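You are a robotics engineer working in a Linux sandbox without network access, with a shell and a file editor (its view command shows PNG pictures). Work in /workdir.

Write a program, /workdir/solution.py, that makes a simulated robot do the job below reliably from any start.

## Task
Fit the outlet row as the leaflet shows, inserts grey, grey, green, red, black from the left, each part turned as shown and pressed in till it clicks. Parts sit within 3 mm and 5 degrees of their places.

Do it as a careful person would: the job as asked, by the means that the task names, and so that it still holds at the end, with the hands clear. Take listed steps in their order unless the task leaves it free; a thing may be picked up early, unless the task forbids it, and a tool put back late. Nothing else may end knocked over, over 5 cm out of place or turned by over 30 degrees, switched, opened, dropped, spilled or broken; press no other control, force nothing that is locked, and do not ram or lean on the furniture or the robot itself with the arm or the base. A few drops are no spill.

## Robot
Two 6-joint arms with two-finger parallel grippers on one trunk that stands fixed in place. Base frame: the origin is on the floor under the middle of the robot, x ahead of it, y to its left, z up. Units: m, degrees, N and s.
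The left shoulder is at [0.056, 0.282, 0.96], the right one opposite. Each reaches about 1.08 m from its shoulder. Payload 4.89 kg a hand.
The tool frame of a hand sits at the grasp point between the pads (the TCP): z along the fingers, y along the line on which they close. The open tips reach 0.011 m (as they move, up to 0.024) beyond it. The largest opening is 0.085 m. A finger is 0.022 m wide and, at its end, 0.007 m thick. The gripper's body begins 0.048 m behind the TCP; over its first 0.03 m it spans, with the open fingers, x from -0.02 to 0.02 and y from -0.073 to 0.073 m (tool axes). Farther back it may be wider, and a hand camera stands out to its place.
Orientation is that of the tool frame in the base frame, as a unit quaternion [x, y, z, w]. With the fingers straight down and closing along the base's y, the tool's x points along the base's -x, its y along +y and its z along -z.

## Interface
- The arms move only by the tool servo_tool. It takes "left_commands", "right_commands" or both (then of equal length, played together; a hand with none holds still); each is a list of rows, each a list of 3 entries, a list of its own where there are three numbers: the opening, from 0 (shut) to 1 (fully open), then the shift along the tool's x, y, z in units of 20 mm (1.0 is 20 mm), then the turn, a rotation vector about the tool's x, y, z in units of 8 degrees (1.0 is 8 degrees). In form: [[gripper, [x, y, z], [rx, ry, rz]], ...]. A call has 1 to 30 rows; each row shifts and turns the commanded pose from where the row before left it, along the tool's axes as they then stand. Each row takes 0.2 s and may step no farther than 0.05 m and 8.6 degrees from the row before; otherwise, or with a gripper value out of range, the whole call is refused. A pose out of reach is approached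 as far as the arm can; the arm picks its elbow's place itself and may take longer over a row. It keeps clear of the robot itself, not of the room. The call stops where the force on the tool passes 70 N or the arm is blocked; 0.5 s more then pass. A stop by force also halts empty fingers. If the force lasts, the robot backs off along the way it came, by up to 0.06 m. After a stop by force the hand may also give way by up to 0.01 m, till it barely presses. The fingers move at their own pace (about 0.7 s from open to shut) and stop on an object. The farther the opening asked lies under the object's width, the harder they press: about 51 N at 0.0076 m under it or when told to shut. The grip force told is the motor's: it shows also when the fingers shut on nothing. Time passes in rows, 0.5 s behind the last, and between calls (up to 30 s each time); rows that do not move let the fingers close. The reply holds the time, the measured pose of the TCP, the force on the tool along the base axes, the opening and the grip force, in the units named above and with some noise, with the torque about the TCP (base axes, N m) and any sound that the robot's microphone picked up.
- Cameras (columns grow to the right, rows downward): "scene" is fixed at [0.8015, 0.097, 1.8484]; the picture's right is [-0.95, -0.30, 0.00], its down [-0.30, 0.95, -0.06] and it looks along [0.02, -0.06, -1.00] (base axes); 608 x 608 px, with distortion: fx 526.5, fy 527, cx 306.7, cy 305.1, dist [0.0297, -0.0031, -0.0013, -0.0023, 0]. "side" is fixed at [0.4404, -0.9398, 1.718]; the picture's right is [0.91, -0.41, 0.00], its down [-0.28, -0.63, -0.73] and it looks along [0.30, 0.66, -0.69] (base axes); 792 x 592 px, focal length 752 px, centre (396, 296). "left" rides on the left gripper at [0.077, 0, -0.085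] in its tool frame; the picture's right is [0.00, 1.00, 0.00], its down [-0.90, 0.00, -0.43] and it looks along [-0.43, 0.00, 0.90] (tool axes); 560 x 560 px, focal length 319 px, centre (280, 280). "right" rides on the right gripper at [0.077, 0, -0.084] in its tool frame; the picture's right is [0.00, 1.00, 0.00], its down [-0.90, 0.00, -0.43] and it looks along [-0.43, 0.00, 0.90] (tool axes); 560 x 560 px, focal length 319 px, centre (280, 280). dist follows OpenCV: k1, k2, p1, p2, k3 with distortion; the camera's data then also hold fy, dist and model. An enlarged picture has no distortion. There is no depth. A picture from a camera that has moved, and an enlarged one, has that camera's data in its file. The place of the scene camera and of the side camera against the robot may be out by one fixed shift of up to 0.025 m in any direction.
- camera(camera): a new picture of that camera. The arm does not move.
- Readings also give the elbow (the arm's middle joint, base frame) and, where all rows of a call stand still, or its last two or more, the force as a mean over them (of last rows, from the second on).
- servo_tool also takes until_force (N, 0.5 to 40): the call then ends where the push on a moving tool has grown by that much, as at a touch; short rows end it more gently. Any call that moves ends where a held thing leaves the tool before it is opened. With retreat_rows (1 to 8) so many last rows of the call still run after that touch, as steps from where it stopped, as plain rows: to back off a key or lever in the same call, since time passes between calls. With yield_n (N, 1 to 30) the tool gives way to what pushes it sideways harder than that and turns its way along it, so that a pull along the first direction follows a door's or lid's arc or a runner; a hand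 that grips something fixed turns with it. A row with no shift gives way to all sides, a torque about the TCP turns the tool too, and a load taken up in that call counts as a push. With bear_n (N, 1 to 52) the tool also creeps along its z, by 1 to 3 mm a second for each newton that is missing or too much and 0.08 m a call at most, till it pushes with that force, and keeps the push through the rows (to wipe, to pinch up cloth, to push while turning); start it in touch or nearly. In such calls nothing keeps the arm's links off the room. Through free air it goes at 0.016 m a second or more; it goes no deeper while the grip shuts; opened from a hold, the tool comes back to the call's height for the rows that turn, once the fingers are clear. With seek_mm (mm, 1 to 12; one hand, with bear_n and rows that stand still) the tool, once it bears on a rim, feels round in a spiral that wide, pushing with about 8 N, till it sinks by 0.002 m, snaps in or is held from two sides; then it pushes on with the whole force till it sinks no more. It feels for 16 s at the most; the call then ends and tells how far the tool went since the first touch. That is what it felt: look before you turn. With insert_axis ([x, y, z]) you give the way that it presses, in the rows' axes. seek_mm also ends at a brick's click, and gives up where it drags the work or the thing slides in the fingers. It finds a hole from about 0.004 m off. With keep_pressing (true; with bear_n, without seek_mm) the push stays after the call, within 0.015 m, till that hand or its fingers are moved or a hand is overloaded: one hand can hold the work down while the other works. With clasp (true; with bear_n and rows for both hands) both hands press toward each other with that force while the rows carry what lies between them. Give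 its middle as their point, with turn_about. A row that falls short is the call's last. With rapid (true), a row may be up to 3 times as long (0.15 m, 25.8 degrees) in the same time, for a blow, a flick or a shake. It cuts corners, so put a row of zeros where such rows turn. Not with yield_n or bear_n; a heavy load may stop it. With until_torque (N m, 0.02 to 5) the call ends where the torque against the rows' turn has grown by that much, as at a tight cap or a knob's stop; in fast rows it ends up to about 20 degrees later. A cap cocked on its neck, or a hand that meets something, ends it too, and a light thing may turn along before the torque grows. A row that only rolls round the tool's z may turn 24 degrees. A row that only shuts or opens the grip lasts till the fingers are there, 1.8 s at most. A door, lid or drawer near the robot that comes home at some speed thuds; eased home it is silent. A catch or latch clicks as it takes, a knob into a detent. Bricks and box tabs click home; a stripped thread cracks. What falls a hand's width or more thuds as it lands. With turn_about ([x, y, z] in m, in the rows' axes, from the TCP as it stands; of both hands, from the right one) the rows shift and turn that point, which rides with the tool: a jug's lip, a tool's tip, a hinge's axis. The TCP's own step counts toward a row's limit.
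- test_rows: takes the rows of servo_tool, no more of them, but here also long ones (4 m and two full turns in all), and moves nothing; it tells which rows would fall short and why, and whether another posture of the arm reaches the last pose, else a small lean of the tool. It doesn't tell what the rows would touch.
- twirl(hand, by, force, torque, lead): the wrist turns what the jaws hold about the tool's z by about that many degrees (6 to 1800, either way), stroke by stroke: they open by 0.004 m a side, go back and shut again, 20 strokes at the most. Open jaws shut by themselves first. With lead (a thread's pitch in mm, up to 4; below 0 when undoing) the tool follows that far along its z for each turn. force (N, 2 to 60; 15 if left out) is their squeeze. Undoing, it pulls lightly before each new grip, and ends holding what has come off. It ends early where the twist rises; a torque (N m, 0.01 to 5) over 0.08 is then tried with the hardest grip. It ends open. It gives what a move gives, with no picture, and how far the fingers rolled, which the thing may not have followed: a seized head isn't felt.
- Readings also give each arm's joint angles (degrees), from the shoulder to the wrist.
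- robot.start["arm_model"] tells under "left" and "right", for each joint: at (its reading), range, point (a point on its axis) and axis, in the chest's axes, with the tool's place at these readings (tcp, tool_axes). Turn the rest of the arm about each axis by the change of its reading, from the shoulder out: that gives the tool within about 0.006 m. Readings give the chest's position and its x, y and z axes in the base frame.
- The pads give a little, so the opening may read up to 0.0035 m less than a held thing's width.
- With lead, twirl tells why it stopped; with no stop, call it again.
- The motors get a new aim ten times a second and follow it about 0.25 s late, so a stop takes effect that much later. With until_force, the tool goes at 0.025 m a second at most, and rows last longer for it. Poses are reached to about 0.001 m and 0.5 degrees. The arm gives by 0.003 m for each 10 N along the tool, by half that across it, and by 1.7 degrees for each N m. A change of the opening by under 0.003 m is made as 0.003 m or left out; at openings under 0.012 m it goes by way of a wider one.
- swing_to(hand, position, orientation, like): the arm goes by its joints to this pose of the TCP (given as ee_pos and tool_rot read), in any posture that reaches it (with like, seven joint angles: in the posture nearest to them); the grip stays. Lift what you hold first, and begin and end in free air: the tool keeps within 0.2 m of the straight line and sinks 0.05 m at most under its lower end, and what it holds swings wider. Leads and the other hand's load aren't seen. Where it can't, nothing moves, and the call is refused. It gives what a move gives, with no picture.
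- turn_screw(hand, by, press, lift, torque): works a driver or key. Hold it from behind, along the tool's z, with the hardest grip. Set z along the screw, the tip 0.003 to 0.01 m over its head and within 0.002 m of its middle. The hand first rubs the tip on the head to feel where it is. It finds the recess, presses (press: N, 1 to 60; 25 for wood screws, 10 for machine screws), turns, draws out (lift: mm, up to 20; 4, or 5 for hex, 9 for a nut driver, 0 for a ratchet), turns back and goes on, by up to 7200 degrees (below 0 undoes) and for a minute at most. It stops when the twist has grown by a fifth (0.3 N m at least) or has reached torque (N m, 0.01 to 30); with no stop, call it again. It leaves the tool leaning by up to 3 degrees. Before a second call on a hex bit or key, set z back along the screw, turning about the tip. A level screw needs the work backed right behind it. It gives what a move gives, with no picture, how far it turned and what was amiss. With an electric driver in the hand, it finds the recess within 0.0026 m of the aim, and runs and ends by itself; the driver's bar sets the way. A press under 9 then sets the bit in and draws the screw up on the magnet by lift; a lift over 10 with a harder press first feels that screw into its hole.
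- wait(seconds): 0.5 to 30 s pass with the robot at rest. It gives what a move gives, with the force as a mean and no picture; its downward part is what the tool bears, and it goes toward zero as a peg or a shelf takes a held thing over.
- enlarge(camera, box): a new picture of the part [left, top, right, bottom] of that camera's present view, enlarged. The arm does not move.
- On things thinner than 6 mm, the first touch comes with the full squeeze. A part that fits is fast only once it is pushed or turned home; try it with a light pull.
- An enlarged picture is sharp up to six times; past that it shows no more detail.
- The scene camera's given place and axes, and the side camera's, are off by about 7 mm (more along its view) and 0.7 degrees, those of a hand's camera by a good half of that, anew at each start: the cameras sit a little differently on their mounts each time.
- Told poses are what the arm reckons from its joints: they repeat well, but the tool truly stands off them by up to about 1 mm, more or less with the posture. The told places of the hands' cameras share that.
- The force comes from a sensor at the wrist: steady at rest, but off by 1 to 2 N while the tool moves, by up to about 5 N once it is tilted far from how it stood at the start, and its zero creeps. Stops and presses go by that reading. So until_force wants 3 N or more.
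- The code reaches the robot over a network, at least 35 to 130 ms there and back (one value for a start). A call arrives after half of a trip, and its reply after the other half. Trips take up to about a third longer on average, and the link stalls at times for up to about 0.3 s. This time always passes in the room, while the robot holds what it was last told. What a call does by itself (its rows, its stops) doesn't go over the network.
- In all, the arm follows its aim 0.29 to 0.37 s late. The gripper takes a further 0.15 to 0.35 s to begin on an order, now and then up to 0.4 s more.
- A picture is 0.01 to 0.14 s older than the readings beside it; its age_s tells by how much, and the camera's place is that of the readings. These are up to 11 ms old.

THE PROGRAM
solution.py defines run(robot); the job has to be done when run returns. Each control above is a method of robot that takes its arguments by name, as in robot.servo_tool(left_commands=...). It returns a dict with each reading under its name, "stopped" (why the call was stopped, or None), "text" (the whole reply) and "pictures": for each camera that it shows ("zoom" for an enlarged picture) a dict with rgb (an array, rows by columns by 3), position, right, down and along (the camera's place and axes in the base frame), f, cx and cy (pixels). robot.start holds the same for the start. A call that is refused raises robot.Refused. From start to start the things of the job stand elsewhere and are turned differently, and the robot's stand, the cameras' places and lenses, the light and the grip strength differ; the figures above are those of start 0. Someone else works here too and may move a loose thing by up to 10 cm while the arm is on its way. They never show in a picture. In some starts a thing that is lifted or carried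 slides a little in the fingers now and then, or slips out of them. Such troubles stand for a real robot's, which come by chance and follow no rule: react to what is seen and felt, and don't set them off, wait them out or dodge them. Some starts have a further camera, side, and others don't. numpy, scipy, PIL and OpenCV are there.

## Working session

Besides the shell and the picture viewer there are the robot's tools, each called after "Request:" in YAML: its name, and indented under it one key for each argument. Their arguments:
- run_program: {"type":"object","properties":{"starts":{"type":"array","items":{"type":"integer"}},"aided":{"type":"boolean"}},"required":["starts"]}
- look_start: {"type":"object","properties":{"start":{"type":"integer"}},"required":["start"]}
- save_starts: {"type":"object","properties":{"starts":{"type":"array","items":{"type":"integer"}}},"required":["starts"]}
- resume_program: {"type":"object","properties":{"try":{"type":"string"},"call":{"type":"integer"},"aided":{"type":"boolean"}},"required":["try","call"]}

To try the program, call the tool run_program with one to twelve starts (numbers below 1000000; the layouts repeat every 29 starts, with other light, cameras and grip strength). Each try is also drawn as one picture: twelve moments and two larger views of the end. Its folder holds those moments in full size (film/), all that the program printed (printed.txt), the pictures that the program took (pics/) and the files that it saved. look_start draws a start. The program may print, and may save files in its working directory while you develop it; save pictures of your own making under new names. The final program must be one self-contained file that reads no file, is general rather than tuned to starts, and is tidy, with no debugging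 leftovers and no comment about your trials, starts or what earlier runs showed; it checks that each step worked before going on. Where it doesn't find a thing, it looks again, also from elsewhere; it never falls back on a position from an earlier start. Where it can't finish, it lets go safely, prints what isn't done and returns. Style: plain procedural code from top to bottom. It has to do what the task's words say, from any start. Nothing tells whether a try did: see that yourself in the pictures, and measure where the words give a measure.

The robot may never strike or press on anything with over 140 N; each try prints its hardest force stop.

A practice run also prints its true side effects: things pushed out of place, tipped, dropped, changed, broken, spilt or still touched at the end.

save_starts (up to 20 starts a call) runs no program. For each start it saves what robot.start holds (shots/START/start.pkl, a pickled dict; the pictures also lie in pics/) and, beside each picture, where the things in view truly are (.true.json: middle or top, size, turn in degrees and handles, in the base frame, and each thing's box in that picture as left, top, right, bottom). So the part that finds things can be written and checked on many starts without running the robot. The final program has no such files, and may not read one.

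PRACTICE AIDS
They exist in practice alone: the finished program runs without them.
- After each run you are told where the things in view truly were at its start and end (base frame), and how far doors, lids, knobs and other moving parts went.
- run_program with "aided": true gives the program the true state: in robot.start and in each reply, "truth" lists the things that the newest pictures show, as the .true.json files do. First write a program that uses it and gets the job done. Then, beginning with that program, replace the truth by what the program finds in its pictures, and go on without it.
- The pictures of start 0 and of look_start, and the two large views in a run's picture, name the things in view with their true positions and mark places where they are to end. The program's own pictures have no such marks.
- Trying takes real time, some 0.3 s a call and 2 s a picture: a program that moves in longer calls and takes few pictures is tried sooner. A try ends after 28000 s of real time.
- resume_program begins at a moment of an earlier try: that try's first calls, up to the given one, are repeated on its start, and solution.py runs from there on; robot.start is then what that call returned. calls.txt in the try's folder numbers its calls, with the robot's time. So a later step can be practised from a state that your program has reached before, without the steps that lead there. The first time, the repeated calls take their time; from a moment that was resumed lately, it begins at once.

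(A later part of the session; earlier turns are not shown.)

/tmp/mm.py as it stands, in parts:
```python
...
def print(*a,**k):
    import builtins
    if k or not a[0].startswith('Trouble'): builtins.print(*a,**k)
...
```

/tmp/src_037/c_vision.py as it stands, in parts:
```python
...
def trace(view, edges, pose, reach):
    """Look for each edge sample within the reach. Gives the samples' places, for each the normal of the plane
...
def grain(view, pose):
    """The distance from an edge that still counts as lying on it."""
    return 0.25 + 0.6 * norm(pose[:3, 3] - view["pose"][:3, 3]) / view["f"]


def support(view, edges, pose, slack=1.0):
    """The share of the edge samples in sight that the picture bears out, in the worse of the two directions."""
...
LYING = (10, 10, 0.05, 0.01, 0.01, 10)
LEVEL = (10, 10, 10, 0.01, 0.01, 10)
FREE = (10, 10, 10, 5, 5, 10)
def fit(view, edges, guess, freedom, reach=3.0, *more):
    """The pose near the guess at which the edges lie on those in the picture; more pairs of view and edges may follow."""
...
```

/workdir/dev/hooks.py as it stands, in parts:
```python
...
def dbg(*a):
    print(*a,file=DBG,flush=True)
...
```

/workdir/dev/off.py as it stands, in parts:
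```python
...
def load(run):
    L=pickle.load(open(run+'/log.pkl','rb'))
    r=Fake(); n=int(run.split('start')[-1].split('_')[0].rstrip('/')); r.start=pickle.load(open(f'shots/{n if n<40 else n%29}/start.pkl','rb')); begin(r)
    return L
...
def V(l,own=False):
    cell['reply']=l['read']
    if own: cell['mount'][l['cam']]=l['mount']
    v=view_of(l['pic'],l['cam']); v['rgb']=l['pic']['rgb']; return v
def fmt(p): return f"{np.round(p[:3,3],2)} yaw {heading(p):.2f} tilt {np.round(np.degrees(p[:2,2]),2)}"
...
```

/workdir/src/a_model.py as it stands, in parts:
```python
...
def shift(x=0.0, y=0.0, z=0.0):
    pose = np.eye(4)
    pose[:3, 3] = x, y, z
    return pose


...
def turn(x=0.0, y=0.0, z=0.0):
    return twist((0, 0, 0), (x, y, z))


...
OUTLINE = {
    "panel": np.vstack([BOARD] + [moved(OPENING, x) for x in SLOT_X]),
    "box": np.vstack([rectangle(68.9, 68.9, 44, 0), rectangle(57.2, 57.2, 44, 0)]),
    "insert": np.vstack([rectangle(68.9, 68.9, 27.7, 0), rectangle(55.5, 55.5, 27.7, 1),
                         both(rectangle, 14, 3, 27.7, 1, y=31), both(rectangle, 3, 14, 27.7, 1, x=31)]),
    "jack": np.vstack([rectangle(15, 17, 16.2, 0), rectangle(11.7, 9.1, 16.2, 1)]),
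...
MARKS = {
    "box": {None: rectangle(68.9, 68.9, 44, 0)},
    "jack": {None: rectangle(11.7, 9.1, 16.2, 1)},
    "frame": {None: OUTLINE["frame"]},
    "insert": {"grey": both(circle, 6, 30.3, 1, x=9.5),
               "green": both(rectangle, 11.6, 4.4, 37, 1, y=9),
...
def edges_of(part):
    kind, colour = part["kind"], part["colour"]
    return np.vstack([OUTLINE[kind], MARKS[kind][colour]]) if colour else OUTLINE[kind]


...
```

```bash
cd /workdir && cat src/f_fit.py src/g_run.py
```

```text
# ---------------------------------------------------------------- fitting

# A part's underside above the bench when it is home, how far above that it first meets what takes
# it, and how far above it rests before it is pressed.
SEAT = {"box": 9.8, "insert": 27.9, "jack": 58.2, "frame": 56.2, "cover": 58.2}
ENTRY = {"box": 42.0, "insert": 26.2, "jack": 6.2, "frame": 13.0, "cover": 10.4}
PROUD = {"box": 1.3, "insert": 1.3, "jack": 4.4, "frame": 1.3, "cover": 1.3}
# How far above its seat it may be let go, and how far the hand that puts it in may lean.
LET_GO = {"box": 16.0, "insert": 16.0, "jack": 5.0, "frame": 10.5, "cover": 7.9}
MOST_LEAN = {"box": 25, "insert": 20, "jack": 10, "frame": 30, "cover": 10}


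def receiver(kind, x):
    """The edges that show where a part goes, in the panel's frame."""
    slot = min(SLOT_X, key=lambda slot: abs(slot - x))
    if kind == "box":
        empty = [step[2] for step in cell["to_do"] if step[0] == "box"]
        return np.vstack([BOARD] + [moved(OPENING, x) if x in empty else moved(OUTLINE["box"], x, SEAT["box"]) for x in SLOT_X])
    if kind == "insert":
        return moved(OUTLINE["box"], slot, SEAT["box"])
    if kind == "jack":
        return moved(edges_of({"kind": "insert", "colour": "black"}), slot, SEAT["insert"])
    if kind == "frame":
        return np.vstack([moved(edges_of({"kind": "insert", "colour": colour}), x, SEAT["insert"]) for colour, x in zip(ROW, SLOT_X)])
    return moved(OUTLINE["frame"], 0, SEAT["frame"])


def see_goal(goal):
    """Where the held part has to go, as seen by the camera that also sees it in the fingers."""
    hand, part, held = (cell["load"][key] for key in ("hand", "part", "held"))
    kind, nominal = part["kind"], cell["panel"][hand] @ goal
    width = {"box": 90, "frame": 180}.get(kind, 44)
    view = look_closely(hand, placed(nominal, block((-width, width), (-50, 50), (ENTRY[kind],))))
    if kind == "frame":
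        bars = [block((-184, 184), (y - 7, y + 7), (0, 12.4)) for y in (-34.8, 34.8)]
        bars += [block((x - 7.5, x + 7.5), (-41, 41), (0, 12.4)) for x in np.arange(-177.5, 178, 71)]
        for bar in bars:
            hide(view, placed(tool(hand) @ held, bar))
    else:
        hide(view, corners_of({**part, "pose": tool(hand) @ held}))
    edges = moved(receiver(kind, goal[0, 3]), -goal[0, 3], -goal[2, 3])
    edges = edges[in_sight(view, placed(nominal, edges[:, :3]))]
    if len(edges) < 12:
        return nominal
    pose = fit(view, edges, nominal, LYING if kind == "jack" else (10, 10, 0.05, 0.01, 0.01, 0.01), 2.5)
    note("goal", vec(np.r_[offset(nominal, pose)][[0, 1, 5]], 2), round(support(view, edges, pose), 2))
    return pose if apart(pose, nominal) < 2.5 else nominal


def put_in(goal):
    """Lower the held part into its place, feeling for the way in where it meets the rim, and let go."""
    hand, part, grip = (cell["load"][key] for key in ("hand", "part", "grip"))
    kind, nominal = part["kind"], cell["panel"][hand] @ goal
    above = shift(z=ENTRY[kind] + (12 if kind == "jack" else 20)) @ nominal @ grip["pose"]
    go(hand, lifted(hand, nominal, grip), above)
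    for attempt in range(4):
        see_held()
        end = see_goal(goal)
        aim = end @ inv(cell["load"]["held"])
        line_up(hand, shift(z=ENTRY[kind] + 4) @ aim, 0.45, 0.25 if kind in ("insert", "frame") else 0.6)
        sink(hand, ENTRY[kind] + 6, 5)
        short = tool(hand)[2, 3] - aim[2, 3]
        note("left over", round(short, 1), "of", ENTRY[kind], vec(np.r_[offset(aim, tool(hand))]))
        if kind == "jack" or (attempt and short > LET_GO[kind]):
            servo(hand, [tool(hand)] * 3, bear_n=40 if kind == "jack" else 10, seek_mm=3, insert_axis=(-tool(hand)[2, :3]).tolist())
            short = tool(hand)[2, 3] - aim[2, 3]
            note("left over", round(short, 1), vec(tool(hand)[:3, 3] - aim[:3, 3]))
        if cell["latched"] or short < LET_GO[kind]:
            let_go(30)
            part["pose"] = shift(z=PROUD[kind]) @ end
            return hand
        go(hand, shift(z=above[2, 3] - tool(hand)[2, 3]) @ tool(hand), above)
    raise Trouble(f"the {kind} does not go in")


def straighten(hand, part, goal):
    """Turn an insert that lies in its box square with the row; once latched it would stay askew and bar the frame."""
    for _ in range(5):
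        seen = inspect(hand, "insert", part["pose"], [part["colour"]])
        if not seen:
            return hand
        part["pose"] = seen["pose"]
        askew = heading(inv(cell["panel"][hand] @ goal) @ part["pose"])
        note("askew", round(askew, 2))
        if abs(askew) < 0.45 or cell["latched"]:
            break
        hand = drag(hand, part, part["pose"] @ turn(z=-askew) @ inv(part["pose"]))
    return hand


def press(hand, part):
    """Press the part, ever harder, till it clicks."""
    hand, excess = touch(hand, part)
    heights = [tool(hand)[2, 3]]
    if excess > 2.5:
        raise lost(part, f"the {part['kind']} does not lie in its place")
    for force in (18, 28, 38, 46, 52):
        if not cell["latched"]:
            servo(hand, [tool(hand)] * 4, bear_n=force)
            heights.append(tool(hand)[2, 3])
    lift_off(hand)
    note("press", hand, vec(excess + np.array(heights) - heights[0]), "click" if cell["latched"] else "NO CLICK")


def find(kind, colour, goal):
    """The loose part of this kind that is nearest to the goal."""
    search([(kind, colour)], tool(hand_at_work()))
    parts = [part for part in cell["loose"] if (part["kind"], part["colour"]) == (kind, colour)]
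    if not parts:
        raise Gone(f"no {kind} was found")
    return min(parts, key=lambda part: apart(part["pose"], cell["panel"]["left"] @ goal))


def lies_at(part, goal):
    """Whether the part lies in its place, so that it only wants pressing."""
    move, rotation = offset(cell["panel"]["left"] @ goal, part["pose"])
    askew = (rotation[2] + 45) % 90 - 45 if part["kind"] == "box" else rotation[2]
    return norm(move[:2]) < 3 and move[2] < PROUD[part["kind"]] + 2 and slant(part["pose"]) < 3 and abs(askew) < 8


def bring(part, goal):
    """Take the part to its place, first making it easier to get at if need be. Gives the hand that did."""
    kind = part["kind"]
    if lies_at(part, goal):
        return hand_at_work()
    for _ in range(4):
        covered = on_bench(part) and slant(part["pose"]) < 4 and gap_to_panel(part) < 1
        way = None if covered else plan(part, goal, MOST_LEAN[kind])
        if way:
            note("direct", way[0], way[1]["lean"], fmt(way[2] @ way[1]["pose"] @ DOWN))
            pick(way[0], part, *way[1:])
            return put_in(goal)
        if not covered and relay(part, goal):
            continue
        if not on_bench(part):
            way = (cell["panel"]["left"] @ goal - part["pose"])[:2, 3]
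            drag(hand_at_work(), part, shift(*way * 15 / max(norm(way), 15)))
            raise lost(part, f"the {kind} was stuck on the panel")
        slide_clear(part)
    raise Trouble(f"the {kind} cannot be brought to its place")


def recover():
    """Find a part that was lost, get jacks out from under the panel, and roll what has tipped over upright."""
    for _ in range(8):
        if cell["lost"]:
            track_down(cell["lost"])
        awkward = [part for part in cell["loose"] if in_tunnel(part) or tipped(part)]
        if not awkward:
            return
        part = awkward[0]
        if in_tunnel(part):
            fish_out(part)
        elif not roll(part):
            slide_clear(part)
            mislay(part)
    raise Trouble(f"the {part['kind']} does not come upright")


def fit_next():
    """Fit the part that is next in turn, or raise Trouble."""
    recover()
    kind, colour, x = cell["to_do"][0]
    goal = shift(x, 0, SEAT[kind])
    part = find(kind, colour, goal)
    hand = bring(part, goal)
    if kind == "insert":
        hand = straighten(hand, part, goal)
    if not cell["latched"]:
        press(hand, part)
    if not cell["latched"]:
        # Parts that look alike may each latch in one place only: offer it the next one.
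        if kind in ("insert", "jack") and [step[:2] for step in cell["to_do"][1:2]] == [(kind, colour)]:
            cell["to_do"][:2] = cell["to_do"][1::-1]
            part["pose"][2, 3] = (cell["panel"][hand] @ goal)[2, 3]
        raise Trouble(f"the {kind} did not click")
    forget(part)
    cell["fitted"].append({**part, "pose": cell["panel"][hand] @ goal})
    cell["to_do"].pop(0)
    cell.update(latched=False, bumps=[])


# ---------------------------------------------------------------- the job

def prepare():
    """Measure the panel with each hand and map the loose parts."""
    for hand in SIDE:
        go(hand, park_pose(hand))
    for hand in SIDE:
        if hand not in cell["leaflet"]:
            measure_panel(hand)
            measure_leaflet(hand)
            survey(hand, SURVEY)
            go(hand, park_pose(hand))
    search(list(missing()), cell["panel"]["left"])


def back_off():
    """After trouble: set down what is held, and bring the hand up clear of the work."""
    hand = hand_at_work()
    if cell["load"]:
        rise(hand, max(10, carry_height(hand) - (tool(hand) @ cell["load"]["held"])[2, 3]))
        set_aside()
    elif holding(hand):
        set_jaws(hand, opening(hand) + 6)
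    clear = carry_height(hand) + 50 if hand in cell["panel"] else park_pose(hand)[2, 3]
    rise(hand, clear - tool(hand)[2, 3])


def withdraw():
    """Lower what is still held till it rests, let go of it, and take both hands off the bench."""
    if cell["load"]:
        sink(cell["load"]["hand"], 150, 5, 3)
        let_go(60)
    for hand in SIDE:
        rise(hand, park_pose(hand)[2, 3] - tool(hand)[2, 3])
        go(hand, park_pose(hand), jaws=FULL_OPENING)


def persist(step, tries, remedy=None):
    """Carry out a step, with the remedy after each trouble. Tells whether it went through."""
    for _ in range(tries):
        try:
            step()
            return True
        except Trouble as trouble:
            print(f"Trouble: {trouble}.")
            if remedy:
                persist(remedy, 3)
            if isinstance(trouble, Gone):
                break
    return False


def run(robot):
    begin(robot)
    going = persist(prepare, 3, back_off)
    while going and cell["to_do"]:
        going = persist(fit_next, 8, back_off)
    persist(withdraw, 3)
    left_over = [f"{colour} {kind}" if colour else kind for kind, colour, _ in cell["to_do"]]
    print(f"Not fitted: {', '.join(left_over)}." if left_over else "The row is complete: every part clicked home.")
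```

```bash
cd /workdir && grep -n "" runs/040_start14/dbg.txt | sed -n '/ 3[5-9][0-9] /,$p' | head -5; grep -n -E "TROUBLE|SNAP|DROP" runs/040_start14/dbg.txt | cut -c1-160
```

```text
148:SNAP 359 ('insert', 'red', 71.0)
149:  direct left 15 [1020.6 373.4 774.6] yaw -30.5 tilt [-12.8 7.5]
150:  inspect left insert red [1024.9 370.9 740.1] yaw -30.5 [0.81 1.  ] [0.81]
151:  gripped 68.8 20.7 [0.3 -0.5 0.7]
152:  held [-0.34 0.32 0.22] 0.54 free [-0.3 0.4 0.3 0.0 -0.3 0.3] 0.53
21:SNAP 64 ('box', None, 0.0)
29:SNAP 83 ('box', None, -71.0)
42:TROUBLE 107 45 the box sits badly in the fingers
44:SNAP 113 ('box', None, -71.0)
47:TROUBLE 115 46 the box is not where it was
48:SNAP 116 ('box', None, -71.0)
64:SNAP 157 ('box', None, 71.0)
72:SNAP 179 ('box', None, -142.0)
80:SNAP 202 ('box', None, 142.0)
86:DROP box [820.0 -142.0 755.5] yaw -90.4 tilt [-0.3 -0.2]
87:TROUBLE 214 68 the box slipped out of the fingers
88:SNAP 215 ('box', None, 142.0)
98:SNAP 245 ('insert', 'grey', -142.0)
102:DROP insert [770.3 162.7 814.1] yaw -59.4
103:TROUBLE 253 79 the insert slipped out of the fingers
104:SNAP 254 ('insert', 'grey', -142.0)
124:SNAP 303 ('insert', 'grey', -71.0)
134:SNAP 326 ('insert', 'green', 0.0)
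148:SNAP 359 ('insert', 'red', 71.0)
158:SNAP 385 ('insert', 'black', 142.0)
162:DROP insert [740.8 262.7 824.3] yaw -91.9
163:TROUBLE 393 107 the insert slipped out of the fingers
164:SNAP 394 ('insert', 'black', 142.0)
176:TROUBLE 418 118 the insert is not where it was
177:SNAP 419 ('insert', 'black', 142.0)
188:TROUBLE 443 129 the insert is not where it was
189:SNAP 444 ('insert', 'black', 142.0)
200:TROUBLE 468 140 the insert is not where it was
201:SNAP 469 ('insert', 'black', 142.0)
212:TROUBLE 493 151 the insert is not where it was
213:SNAP 494 ('insert', 'black', 142.0)
231:SNAP 540 ('jack', None, 131.5)
241:TROUBLE 565 168 the jack did not click
242:SNAP 566 ('jack', None, 152.5)
251:SNAP 580 ('jack', None, 131.5)
257:DROP jack [819.8 -131.7 808.7] yaw -90.2
258:TROUBLE 591 174 the jack slipped out of the fingers
259:SNAP 592 ('jack', None, 131.5)
277:SNAP 630 ('frame', None, 0.0)
285:SNAP 657 ('cover', 'grey', -142.0)
305:TROUBLE 690 195 the arm does not get there
306:SNAP 691 ('cover', 'grey', -142.0)
309:SNAP 699 ('cover', 'grey', -71.0)
315:DROP cover [819.2 70.6 813.2] yaw -89.8
316:TROUBLE 710 198 the cover slipped out of the fingers
317:SNAP 711 ('cover', 'grey', -71.0)
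327:SNAP 739 ('cover', 'green', 0.0)
335:SNAP 762 ('cover', 'red', 71.0)
344:SNAP 784 ('cover', 'black', 142.0)
351:DROP cover [820.2 -143.2 827.8] yaw -89.9 tilt [0.1 0.5]
352:TROUBLE 797 217 the cover slipped out of the fingers
353:SNAP 798 ('cover', 'black', 142.0)
```

```bash
cd /workdir && cat dev/off.py dev/pics.py dev/drops.py; ls runs | tail -8
```

```text
import pickle,sys,glob,json,time,os
os.chdir('/workdir')
def note(*a): pass
for f in sorted(glob.glob('src/[a-z]_*.py')): exec(compile(open(f).read(),f,'exec'))
class Fake: pass
def load(run):
    L=pickle.load(open(run+'/log.pkl','rb'))
    r=Fake(); n=int(run.split('start')[-1].split('_')[0].rstrip('/')); r.start=pickle.load(open(f'shots/{n if n<40 else n%29}/start.pkl','rb')); begin(r)
    return L
def truth(run):
    n=int(run.split('start')[-1].split('_')[0].rstrip('/'))%29
    return json.load(open(f'shots/{n}/pics/000_scene.true.json'))['things']
def V(l,own=False):
    cell['reply']=l['read']
    if own: cell['mount'][l['cam']]=l['mount']
    v=view_of(l['pic'],l['cam']); v['rgb']=l['pic']['rgb']; return v
def fmt(p): return f"{np.round(p[:3,3],2)} yaw {heading(p):.2f} tilt {np.round(np.degrees(p[:2,2]),2)}"
def overlay(v,items=(),mask=True):
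    im=v['rgb'][...,::-1].copy()
    if mask:
        cs,_=cv2.findContours(v['hidden'],cv2.RETR_LIST,cv2.CHAIN_APPROX_SIMPLE); cv2.drawContours(im,cs,-1,(255,0,255),1)
    for e,p in items:
        for u in project(v,placed(p,e[:,:3]))[0]: cv2.circle(im,tuple(int(round(a*16)) for a in np.clip(u,-999,2000)),16,(0,255,0),-1,cv2.LINE_AA,4)
    return im
def sheet(ims,cols=3,W=560):
    ims=[cv2.resize(i,(W,W),interpolation=cv2.INTER_AREA) for i in ims]
    while len(ims)%cols: ims.append(ims[0]*0)
    cv2.imwrite('/tmp/m.png',np.vstack([np.hstack(ims[i:i+cols]) for i in range(0,len(ims),cols)]))
def flat(v,pose,z,half=45,res=0.125):
    """Picture resampled on the plane at height z of the part's frame; rows are +y downward, columns +x."""
    s=np.arange(-half,half+1e-6,res);X,Y=np.meshgrid(s,s)
    im=sample(np.ascontiguousarray(v['rgb']),project(v,placed(pose,np.dstack([X,Y,np.full_like(X,z)])))[0])
    return im[...,::-1].copy()
def profile(v,pose,z,axis,lo,hi,off,w=3):
    s=np.arange(lo,hi,0.02);o=np.linspace(off-w,off+w,9);S,O=np.meshgrid(s,o)
    P=np.dstack([S,O,np.full_like(S,z)] if axis==0 else [O,S,np.full_like(S,z)])
    pr=sample(v['image'],project(v,placed(pose,P))[0]).mean(0)
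    pr=cv2.GaussianBlur(pr,(1,0),sigmaX=0.1,sigmaY=4)
    d=np.gradient(pr,axis=0)*50;m=norm(d,axis=1)
    return [(round(float(s[i]),2),int(m[i]*np.sign(d[i].sum()))) for i in range(1,len(s)-1) if m[i]>m[i-1] and m[i]>=m[i+1] and m[i]>12]
import sys,pickle,numpy as np
from PIL import Image,ImageDraw
# pics.py cols W run:idx,idx ...
cols,W=int(sys.argv[1]),int(sys.argv[2]);items=[]
for a in sys.argv[3:]:
    r,ii=a.split(':');L=pickle.load(open(f'/workdir/runs/{r}/log.pkl','rb'))
    items+=[(r,int(i),L[int(i)]['pic']['rgb']) for i in ii.split(',')]
im=Image.new('RGB',(W*cols,W*((len(items)+cols-1)//cols)))
for k,(r,i,p) in enumerate(items):
    a=Image.fromarray(p).resize((W,W),Image.LANCZOS); ImageDraw.Draw(a).text((3,3),f"{r} {i}",fill=(255,255,0)); im.paste(a,((k%cols)*W,(k//cols)*W))
im.save('/tmp/m.png')
# deliberate drops, to practise the recovery
import random
RNG=random.Random()
DROP={'in':None,'load':None,'p':0.45,'n':0}
_servo2=servo
def servo(hand,poses,**o):
    L=cell['load']
    if L is not DROP['load']:
        DROP['load']=L
        DROP['in']=RNG.choice([RNG.randint(2,16),RNG.randint(2,16),RNG.randint(12,30)]) if L and RNG.random()<DROP['p'] and L['part']['kind'] in KINDS and DROP.get('last')!=cell['to_do'][0] else None
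    if not L or DROP['in'] is None or 'bear_n' in o: return _servo2(hand,poses,**o)
    cost=1 if 'until_force' not in o else 0.5
    k=int(DROP['in']/cost)
    if k>=len(poses):
        DROP['in']-=len(poses)*cost; return _servo2(hand,poses,**o)
    DROP['in']=None; DROP['last']=cell['to_do'][0]; DROP['n']+=1
    poses=poses[:k+3]; rows=[]
    for i,(last,pose) in enumerate(zip([tool(hand)]+poses,poses)):
        move,rot=offset(last,pose)
        rows.append([(cell['jaws'][hand] if i<k else min(85,L['grip']['width']+12))/85,(move/20).tolist(),(rot/8).tolist()])
    cell['jaws'][hand]=min(85,L['grip']['width']+12)
    cell['reply']=ask('servo_tool',**{hand+'_commands':rows},**o)
    set_jaws(hand,cell['jaws'][hand]) if False else None
    dbg('DROP',L['part']['kind'],fmt(tool(hand)@L['held']))
    raise slipped()
_pis=place_in_space
def place_in_space(hand,kind,middle,span,count):
    dbg('  views from',len(LOG),span); r=_pis(hand,kind,middle,span,count)
    if not span or r is None: show_truth({'box':'flush'}.get(kind,kind),shift(*middle))
    return r
KINDS=list(SIZE)
039_start4
039_start9
040_start12
040_start13
040_start14
040_start15
040_start17
040_start18
```

```bash
cd /workdir && sed -n '34,48p;164,231p;285,309p' runs/040_start14/dbg.txt | cut -c1-230; python dev/pics.py 3 520 040_start14:116,117,128,44,45,161
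```

```text
  goal [-0.21 0.13 0.00] 0.91
  left over 39.8 of 42.0 [-5.9 -0.2 -39.4 0.0 0.0 0.3]
  held [-0.17 -0.03 -0.02] 0.5 free [-0.1 3.0 -0.2 2.5 0.0 -0.1] 0.62
  goal [-0.22 0.10 -0.00] 0.88
  left over 39.7 of 42.0 [-6.5 0.2 -39.2 0.0 -0.3 -0.0]
   105 166s l [805.5 70.8 813.4] F [0.2 -0.4 -0.1] w 69.1 16 ('bear_n', 10) ('seek_mm', 3) ('insert_axis', [0.16748275406475585, 0.0003363107511340479, 0.9858749484523699]) the left tool went since the first touch: [-0.0117, -0.00
  left over 17.1 [-12.1 0.0 17.1]
  held [-0.90 -2.69 0.13] 0.23 free [1.1 -1.2 -7.2 -2.9 0.0 0.2] 0.37
TROUBLE 107 45 the box sits badly in the fingers
  set down [0.1 -0.5 5.1]
SNAP 113 ('box', None, -71.0)
  direct left 0 [700.2 74.7 790.1] yaw 0.1
  inspect left box None [709.2 75.1 740.1] yaw -89.8 [0.6 0.5] []
TROUBLE 115 46 the box is not where it was
SNAP 116 ('box', None, -71.0)
SNAP 394 ('insert', 'black', 142.0)
  views from 107 120
  blob [740.7 382.8 796.0] []
  blob [764.7 382.8 756.0] [(258, 0.92, 0), (255, 0.92, 0), (254, 0.92, 0), (252, 0.9, 0), (250, 0.91, 0)]
  placed insert ('[752.0 403.8 758.8]', 0, np.float64(740.4))
  views from 110 0
  blob [752.0 403.8 758.8] [(462, 0.94, 0), (462, 0.94, 0), (460, 0.93, 0), (460, 0.94, 0), (459, 0.94, 0)]
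  placed insert ('[752.0 404.0 758.9]', 0, np.float64(740.5))
  TRUE data insert [0.752, 0.403, 0.759] -3.0 0 [0.74, 0.777]
  inspect left insert black [752.1 403.9 740.3] yaw -2.6 [1. 1.] [1.]
  direct left 10 [752.1 401.0 775.2] yaw 87.4 tilt [-0.2 -10.0]
  inspect left insert black [752.1 404.1 740.3] yaw -2.6 [0.71 0.5 ] [0.71]
TROUBLE 418 118 the insert is not where it was
SNAP 419 ('insert', 'black', 142.0)
  views from 118 120
  blob [752.2 403.9 764.0] [(259, 0.9, 0), (256, 0.9, 0), (255, 0.9, 0), (254, 0.89, 0), (252, 0.89, 0)]
  placed insert ('[751.9 404.0 759.2]', 0, np.float64(740.7))
  views from 121 0
  blob [751.9 404.0 759.2] [(484, 0.96, 0), (484, 0.97, 0), (482, 0.97, 0), (482, 0.96, 0), (482, 0.96, 0)]
  placed insert ('[752.1 403.8 759.0]', 0, np.float64(740.6))
  TRUE data insert [0.752, 0.403, 0.759] -3.0 0 [0.74, 0.777]
  inspect left insert black [752.0 403.6 740.2] yaw -2.6 [1. 1.] [0.96]
  direct left 10 [752.0 400.6 775.1] yaw 87.4 tilt [-0.3 -10.0]
  inspect left insert black [752.1 403.8 740.3] yaw -2.6 [0.76 0.5 ] [0.79]
TROUBLE 443 129 the insert is not where it was
SNAP 444 ('insert', 'black', 142.0)
  views from 129 120
  blob [752.1 403.6 764.0] [(269, 0.92, 0), (267, 0.91, 0), (264, 0.91, 0), (263, 0.91, 0), (260, 0.91, 0)]
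  placed insert ('[752.0 404.1 758.9]', 0, np.float64(740.4))
  views from 132 0
  blob [752.0 404.1 758.9] [(471, 0.94, 0), (471, 0.94, 0), (469, 0.94, 0), (469, 0.94, 0), (468, 0.94, 0)]
  placed insert ('[751.9 403.8 758.8]', 0, np.float64(740.4))
  TRUE data insert [0.752, 0.403, 0.759] -3.0 0 [0.74, 0.777]
  inspect left insert black [751.9 403.8 740.3] yaw -2.5 tilt [0.3 -0.1] [0.99 1.  ] [0.96]
  direct left 10 [752.0 400.8 775.2] yaw 87.4 tilt [-0.2 -10.0]
  inspect left insert black [751.8 403.9 740.3] yaw -2.6 tilt [0.3 -0.1] [0.77 0.5 ] [0.77]
TROUBLE 468 140 the insert is not where it was
SNAP 469 ('insert', 'black', 142.0)
  views from 140 120
  blob [752.0 403.8 764.0] [(257, 0.9, 0), (255, 0.89, 0), (254, 0.9, 0), (254, 0.89, 1), (254, 0.89, 1)]
  placed insert ('[752.1 404.0 758.6]', 0, np.float64(740.1))
  views from 143 0
  blob [752.1 404.0 758.6] [(459, 0.93, 0), (458, 0.93, 0), (457, 0.93, 0), (456, 0.93, 0), (455, 0.93, 0)]
  placed insert ('[752.0 403.9 758.8]', 0, np.float64(740.4))
  TRUE data insert [0.752, 0.403, 0.759] -3.0 0 [0.74, 0.777]
  inspect left insert black [752.3 403.9 740.3] yaw -2.6 [1. 1.] [1.]
  direct left 10 [752.3 400.8 775.2] yaw 87.4 tilt [-0.3 -10.1]
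  inspect left insert black [751.9 404.1 740.3] yaw -2.6 [0.76 0.5 ] [0.76]
TROUBLE 493 151 the insert is not where it was
SNAP 494 ('insert', 'black', 142.0)
  views from 151 120
  blob [752.4 403.9 764.0] [(267, 0.92, 0), (265, 0.91, 0), (265, 0.91, 0), (263, 0.91, 0), (262, 0.91, 0)]
  placed insert ('[752.0 403.9 758.9]', 0, np.float64(740.5))
  views from 154 0
  blob [752.0 403.9 758.9] [(449, 0.92, 0), (448, 0.92, 0), (446, 0.92, 0), (446, 0.92, 0), (446, 0.92, 0)]
  placed insert ('[752.0 403.7 759.0]', 0, np.float64(740.6))
  TRUE data insert [0.752, 0.403, 0.759] -3.0 0 [0.74, 0.777]
  inspect left insert black [752.3 403.6 740.2] yaw -2.6 [1. 1.] [1.]
  direct left 10 [752.3 400.6 775.1] yaw 87.4 tilt [-0.3 -10.0]
  inspect left insert black [751.9 404.1 740.1] yaw -2.6 [0.75 0.58] [0.75]
  gripped 68.8 16.8 [-0.4 0.1 0.0]
  held [-0.36 -0.38 0.22] 0.64 free [-0.4 0.2 0.1 0.7 -0.0 0.2] 0.77
  goal [0.30 -0.45 0.00] 0.71
  left over 11.3 of 26.2 [-2.5 -0.2 -11.0 0.1 0.1 0.1]
  inspect left insert black [820.5 -141.6 769.4] yaw -90.0 [0.77 1.  ] [0.79]
  askew 0.05
  press right [0.1 -0.3 -1.1] click
SNAP 540 ('jack', None, 131.5)
SNAP 657 ('cover', 'grey', -142.0)
  direct right 10 [753.1 -293.2 767.2] yaw 105.2 tilt [2.6 -9.6]
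  inspect right cover grey [753.0 -290.0 740.2] yaw 15.2 [1.   0.96 1.  ] [2.54]
  gripped 54.9 16.7 [0.8 -0.0 -0.4]
  held [0.00 -0.59 0.30] 0.66 SLID [-0.1 1.0 -1.5 0.8 0.0 0.3] 0.85
  goal [0.36 -0.30 -0.00] 0.28
  left over 9.2 of 10.4 [-1.0 0.0 -9.1 -0.1 0.2 0.0]
  held [0.31 0.12 -0.12] 0.88 free [0.3 -0.2 0.4 -0.1 0.0 -0.0] 0.88
  goal [0.48 -0.01 -0.00] 0.54
  left over 9.5 of 10.4 [-0.9 -0.2 -9.5 -0.3 0.2 -0.1]
   680 1258s r [818.0 142.4 831.0] F [-1.2 -1.0 2.0] w 55.2 17 ('bear_n', 10) ('seek_mm', 3) ('insert_axis', [0.15747737083832375, -0.004302889854417561, 0.9875132215888303]) right hand out of reach, approached as far as the arm c
  left over 4.6 [2.7 0.8 4.6]
   683 1262s r [816.0 141.4 860.0] e [296.0 571.4 -140.0] [-0.2 -7.8 -0.0] F [0.2 -0.4 -0.2] w 60.5 0 right hand out of reach, approached as far as the arm can: row 1 (row 1: joint 3 at its end (1 is at the shoulder); short by 0.0
   684 1265s l [743.8 214.2 902.3] e [-76.1 72.8 46.7] [-0.1 0.2 0.2] F [0.6 0.1 -0.1] w 40.9 0 left hand out of reach, approached as far as the arm can: row 10 (row 10: the arm would meet the other arm; short by 0.031 m and 0.0 d
   685 1266s l [743.8 214.5 902.1] e [-76.1 73.1 56.5] [-0.1 0.2 0.2] F [-0.1 0.1 0.0] w 40.9 0 left hand out of reach, approached as far as the arm can: row 1 (row 1: the arm would meet the other arm; short by 0.024 m and 0.0 deg
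   686 1267s l [743.8 214.5 902.1] e [-76.1 73.1 56.5] [-0.1 0.2 0.2] F [0.2 0.1 -0.2] w 40.9 0 left hand out of reach, approached as far as the arm can: row 1 (row 1: the arm would meet the other arm; short by 0.04 m and 0.0 degr
   687 1268s l [743.8 214.5 902.1] e [-76.1 73.1 56.5] [-0.1 0.2 0.2] F [0.3 0.0 0.4] w 40.9 0 left hand out of reach, approached as far as the arm can: row 1 (row 1: the arm would meet the other arm; short by 0.04 m and 0.0 degre
   688 1269s l [743.8 214.5 902.1] e [-76.1 73.1 56.5] [-0.1 0.2 0.2] F [0.3 0.2 -0.1] w 40.9 0 left hand out of reach, approached as far as the arm can: row 1 (row 1: the arm would meet the other arm; short by 0.04 m and 0.0 degr
   689 1270s l [743.8 214.5 902.1] e [-76.1 73.1 56.5] [-0.1 0.2 0.2] F [0.3 -0.2 0.0] w 40.9 0 left hand out of reach, approached as far as the arm can: row 1 (row 1: the arm would meet the other arm; short by 0.04 m and 0.0 degr
   690 1271s l [743.8 214.5 902.1] e [-76.1 73.1 56.5] [-0.1 0.2 0.2] F [0.1 -0.2 -0.2] w 40.9 0 left hand out of reach, approached as far as the arm can: row 1 (row 1: the arm would meet the other arm; short by 0.04 m and 0.0 deg
TROUBLE 690 195 the arm does not get there
SNAP 691 ('cover', 'grey', -142.0)
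   698 1288s l [820.2 141.7 844.3] e [0.1 0.2 -15.3] [-0.2 0.3 -0.0] F [0.2 0.3 -1.0] w 41.5 0 stopped in row 3 (left hand): the held thing left the tool; the commanded pose is now the measured one
  press left [0.2 -0.3 -1.5] click
SNAP 699 ('cover', 'grey', -71.0)
```

View /tmp/m.png

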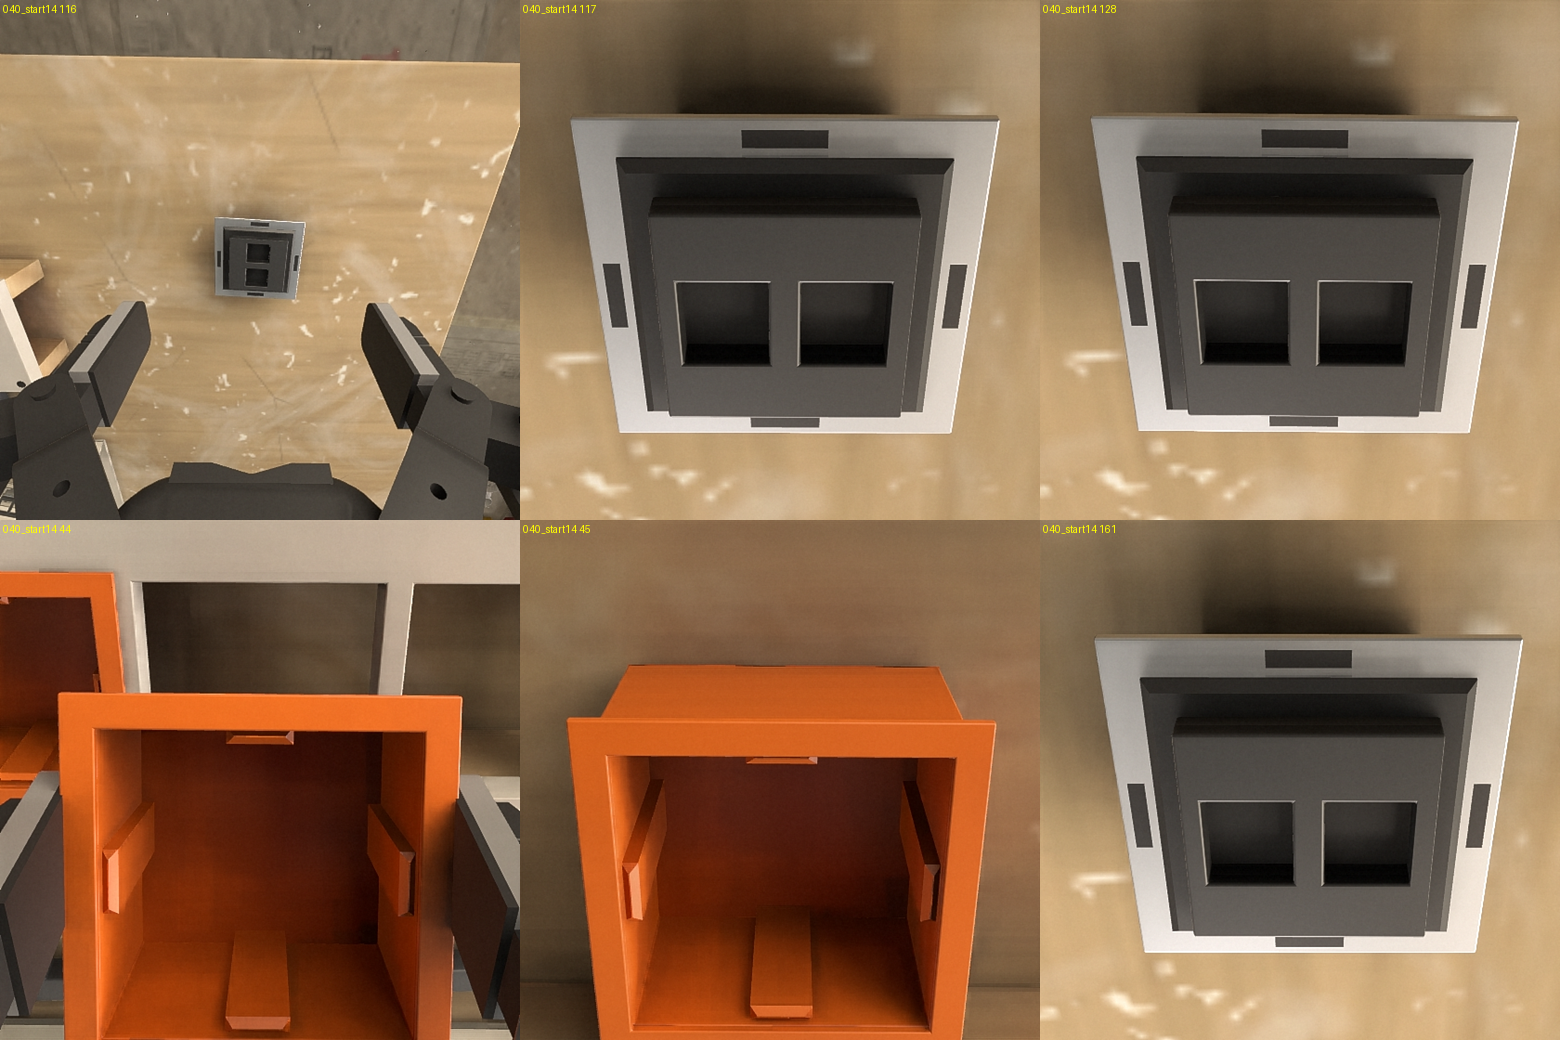

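```bash
cd /workdir && python - <<'E'
import glob,re,numpy as np,collections
D=collections.defaultdict(list)
for f in sorted(glob.glob('runs/03[6-9]_*/dbg.txt')+glob.glob('runs/040_*/dbg.txt')):
    L=open(f).read().split('\n')
    for i,l in enumerate(L):
        m=re.match(r'  inspect (\w+) (\w+) (\w+) \[(.*?)\] yaw (\S+).*?\[([^\]]*)\] \[[^\]]*\]$',l)
        if m and i and (L[i-1].startswith('  direct') or L[i-1].startswith('  relay')):
            s=[float(x) for x in re.findall(r'\[([^\]]*)\]',l)[-2].split()]
            D[m[2],m[3]].append((min(s),s,f,i))
for k,v in D.items():
    v.sort()
    print(k,len(v),[x[0] for x in v[:10]])
    for x in v[:3]: print('     ',x[1:])
E
cat > /tmp/t.py <<'E'
exec(open('/workdir/dev/off.py').read())
L=load('runs/040_start14')
for i,kind,col,g in ((117,'insert','black',shift(752.1,404.1,740.3)@turn(z=-2.6)),(45,'box',None,shift(709.2,75.1,740.1)@turn(z=-89.8))):
    v=V(L[i],True); p={'kind':kind,'colour':col,'pose':g}
    for fr in (LYING,LEVEL,FREE):
        q=fit(v,edges_of(p),g,fr,1.5)
        print(fmt(q),[round(support(v,e,q,1.5),2) for e in (OUTLINE[kind],MARKS[kind][col])])
    q=fit(v,edges_of(p),g,LYING,1.5)
    _,_,gaps,seen,found=trace(v,MARKS[kind][col],q,1.0)
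    print(np.round(gaps*found,2),seen.astype(int),grain(v,q))
E
python /tmp/t.py
```

```text
('box', 'None') 142 [0.0, 0.0, 0.0, 0.09, 0.11, 0.26, 0.5, 0.79, 0.94, 0.94]
      ([0.0, 0.0], 'runs/039_start1/dbg.txt', 32)
      ([0.03, 0.0], 'runs/040_start12/dbg.txt', 22)
      ([0.1, 0.0], 'runs/037_start138/dbg.txt', 38)
('insert', 'grey') 59 [0.0, 0.7, 0.76, 0.76, 0.76, 0.77, 0.79, 0.79, 0.8, 0.81]
      ([0.06, 0.0], 'runs/039_start11/dbg.txt', 115)
      ([0.7, 1.0], 'runs/040_start15/dbg.txt', 78)
      ([0.76, 1.0], 'runs/037_start121/dbg.txt', 80)
('insert', 'green') 29 [0.0, 0.0, 0.85, 0.85, 0.86, 0.86, 0.86, 0.87, 0.92, 0.92]
      ([0.08, 0.0], 'runs/036_start9/dbg.txt', 91)
      ([0.1, 0.0], 'runs/037_start123/dbg.txt', 96)
      ([0.85, 1.0], 'runs/037_start121/dbg.txt', 104)
('insert', 'red') 36 [0.64, 0.65, 0.74, 0.75, 0.8, 0.81, 0.82, 0.85, 0.85, 0.85]
      ([0.64, 1.0], 'runs/037_start124/dbg.txt', 115)
      ([0.65, 1.0], 'runs/037_start124/dbg.txt', 104)
      ([0.74, 1.0], 'runs/037_start132/dbg.txt', 107)
('insert', 'black') 35 [0.5, 0.5, 0.5, 0.5, 0.58, 0.76, 0.81, 0.81, 0.81, 0.81]
      ([0.71, 0.5], 'runs/040_start14/dbg.txt', 174)
      ([0.76, 0.5], 'runs/040_start14/dbg.txt', 186)
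      ([0.76, 0.5], 'runs/040_start14/dbg.txt', 210)
('jack', 'None') 66 [0.71, 0.71, 0.71, 0.71, 0.79, 0.93, 0.93, 1.0, 1.0, 1.0]
      ([0.71, 1.0], 'runs/036_start9/dbg.txt', 133)
      ([0.71, 1.0], 'runs/036_start9/dbg.txt', 153)
      ([0.71, 1.0], 'runs/037_start126/dbg.txt', 138)
('frame', 'None') 26 [0.44, 0.5, 0.56, 0.56, 0.56, 0.62, 0.69, 0.69, 0.75, 0.75]
      ([0.97, 0.44], 'runs/037_start132/dbg.txt', 161)
      ([0.96, 0.5], 'runs/037_start132/dbg.txt', 246)
      ([0.94, 0.56], 'runs/037_start132/dbg.txt', 326)
('cover', 'grey') 54 [0.75, 0.83, 0.92, 0.92, 0.92, 0.92, 0.92, 0.92, 0.92, 0.96]
      ([0.75, 0.83, 1.0], 'runs/040_start17/dbg.txt', 301)
      ([1.0, 0.83, 1.0], 'runs/040_start17/dbg.txt', 345)
      ([1.0, 0.92, 1.0], 'runs/037_start121/dbg.txt', 164)
('cover', 'green') 22 [0.67, 0.67, 0.92, 0.92, 0.92, 0.96, 0.96, 0.96, 1.0, 1.0]
      ([1.0, 0.67, 1.0], 'runs/037_start124/dbg.txt', 182)
      ([1.0, 0.67, 1.0], 'runs/037_start126/dbg.txt', 173)
      ([1.0, 0.92, 1.0], 'runs/037_start143/dbg.txt', 215)
('cover', 'red') 25 [0.83, 0.92, 0.92, 0.92, 1.0, 1.0, 1.0, 1.0, 1.0, 1.0]
      ([1.0, 0.83, 1.0], 'runs/037_start143/dbg.txt', 228)
      ([1.0, 0.92, 1.0], 'runs/037_start138/dbg.txt', 195)
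      ([1.0, 0.92, 1.0], 'runs/039_start0/dbg.txt', 276)
('cover', 'black') 24 [0.75, 0.75, 0.75, 0.75, 0.75, 0.75, 0.81, 0.81, 0.81, 0.81]
      ([1.0, 0.75, 1.0], 'runs/037_start121/dbg.txt', 208)
      ([1.0, 0.75, 1.0], 'runs/037_start123/dbg.txt', 233)
      ([1.0, 0.75, 1.0], 'runs/037_start138/dbg.txt', 204)
[752.15 404.04 740.33] yaw -2.61 tilt [0. 0.] [np.float64(0.73), np.float64(0.5)]
[752.17 403.97 740.42] yaw -2.61 tilt [0. 0.] [np.float64(0.74), np.float64(0.5)]
[752.1  403.85 740.51] yaw -2.57 tilt [0.19 0.15] [np.float64(0.71), np.float64(0.58)]
[-0.25 -0.22 -0.2  -0.18 -0.59 -0.6  -0.57 -0.06  0.12 -0.01 -0.07 -0.02
 -0.01 -0.03 -0.22 -0.17 -0.15 -0.12 -0.61 -0.61 -0.62 -0.16 -0.17 -0.18
 -0.18 -0.09 -0.09 -0.05] [1 1 1 1 1 1 1 1 1 1 1 1 1 1 1 1 1 1 1 1 1 1 1 1 1 1 1 1] 0.3677662724392589
[709.7   75.08 740.14] yaw -89.82 tilt [ 0. -0.] [np.float64(0.46), np.float64(0.29)]
[709.66  75.09 740.24] yaw -89.83 tilt [ 0. -0.] [np.float64(0.44), np.float64(0.23)]
[708.53  75.17 740.48] yaw -89.70 tilt [ 1.1  -0.19] [np.float64(0.58), np.float64(0.5)]
[ 0.05  0.   -0.02  0.01 -0.    0.02 -0.01  0.01 -0.    0.02 -0.07 -0.
 -0.02 -0.01 -0.06 -0.03 -0.02  0.    0.    0.    0.    0.    0.    0.
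  0.    0.    0.    0.   -0.   -0.   -0.   -0.   -0.   -0.   -0.16 -0.14
 -0.12 -0.13 -0.12 -0.13 -0.13 -0.11 -0.11 -0.14 -0.12 -0.11 -0.1  -0.12
  0.29 -0.09  0.01  0.    0.   -0.   -0.   -0.    0.   -0.    0.    0.
 -0.    0.    0.    0.    0.    0.    0.   -0.  ] [1 1 1 1 1 1 1 1 1 1 1 1 1 1 1 1 1 0 0 0 0 0 0 0 0 0 0 0 0 0 0 0 0 0 1 1 1
 1 1 1 1 1 1 1 1 1 1 1 1 1 1 1 1 1 1 1 1 1 1 1 1 1 1 1 1 1 1 1] 0.3715671170487329
```

```bash
cd /workdir && ls runs/040_start14 | head; grep -E "^ *(67[5-9]|68[0-9]|69[0-9])\b" runs/040_start14/calls.txt | cut -c1-330; grep -c "out of reach" runs/03[6-9]*/dbg.txt runs/040*/dbg.txt | grep -v ":0"; python - <<'E'
import pickle,numpy as np
L=pickle.load(open('/workdir/runs/040_start14/log.pkl','rb'))
for i in range(189,197):
    r=L[i]['read']; print(i,L[i]['cam'],r['time_s'],r['right_ee_pos'],r['right_joint angles'])
s=pickle.load(open('/workdir/shots/14/start.pkl','rb')); print(s['arm_model']['right']['range'])
E
```

```text
calls.txt
dbg.txt
film
film.png
log.pkl
pics
printed.txt
snap113.pkl
snap116.pkl
snap157.pkl
675 1239.1 s servo_tool
676 1239.1 s enlarge
677 1239.3 s enlarge
678 1240.5 s servo_tool
679 1242.3 s servo_tool
680 1257.5 s servo_tool
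681 1259.2 s servo_tool
682 1260.7 s servo_tool
683 1261.7 s servo_tool
684 1265.3 s servo_tool
685 1266.2 s servo_tool
686 1267.2 s servo_tool
687 1268.2 s servo_tool
688 1269.1 s servo_tool
689 1270.1 s servo_tool
690 1271.1 s servo_tool
691 1272.2 s servo_tool
692 1277.1 s servo_tool
693 1279.0 s servo_tool
694 1280.2 s servo_tool
695 1282.4 s servo_tool
696 1284.0 s servo_tool
697 1286.6 s servo_tool
698 1287.6 s servo_tool
699 1288.8 s servo_tool
runs/037_start140/dbg.txt:16
runs/040_start13/dbg.txt:9
runs/040_start14/dbg.txt:9
189 left 1181.1 [0.5192, -0.4288, 0.9993] [-18.0, -3.5, 0.0, 114.8, 111.4, 90.1, -17.9]
190 right 1215.4 [0.7528, -0.2933, 0.8281] [-4.0, 39.4, 0.0, 84.1, 120.1, 80.4, -109.5]
191 right 1228.3 [0.8168, 0.1411, 0.8571] [29.6, 74.0, 0.0, 15.6, 98.2, 94.9, 29.3]
192 right 1228.3 [0.8168, 0.1411, 0.8571] [29.6, 74.0, 0.0, 15.6, 98.2, 94.9, 29.3]
193 right 1239.1 [0.8173, 0.1426, 0.8557] [29.8, 74.5, 0.0, 14.8, 97.9, 95.2, 29.5]
194 right 1239.1 [0.8173, 0.1426, 0.8557] [29.8, 74.5, 0.0, 14.8, 97.9, 95.2, 29.5]
195 right 1295.5 [0.7216, -0.413, 0.8288] [-11.0, 34.1, 0.0, 93.9, 128.2, 90.1, -36.9]
196 right 1309.1 [0.8182, 0.0713, 0.8564] [24.4, 70.9, 0.0, 19.1, 90.0, 90.1, 24.4]
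[[-170.0, 170.0], [-95.0, 112.0], [0.0, 0.0], [2.0, 164.0], [-66.0, 273.0], [-170.0, 170.0], [-175.0, 175.0]]
```

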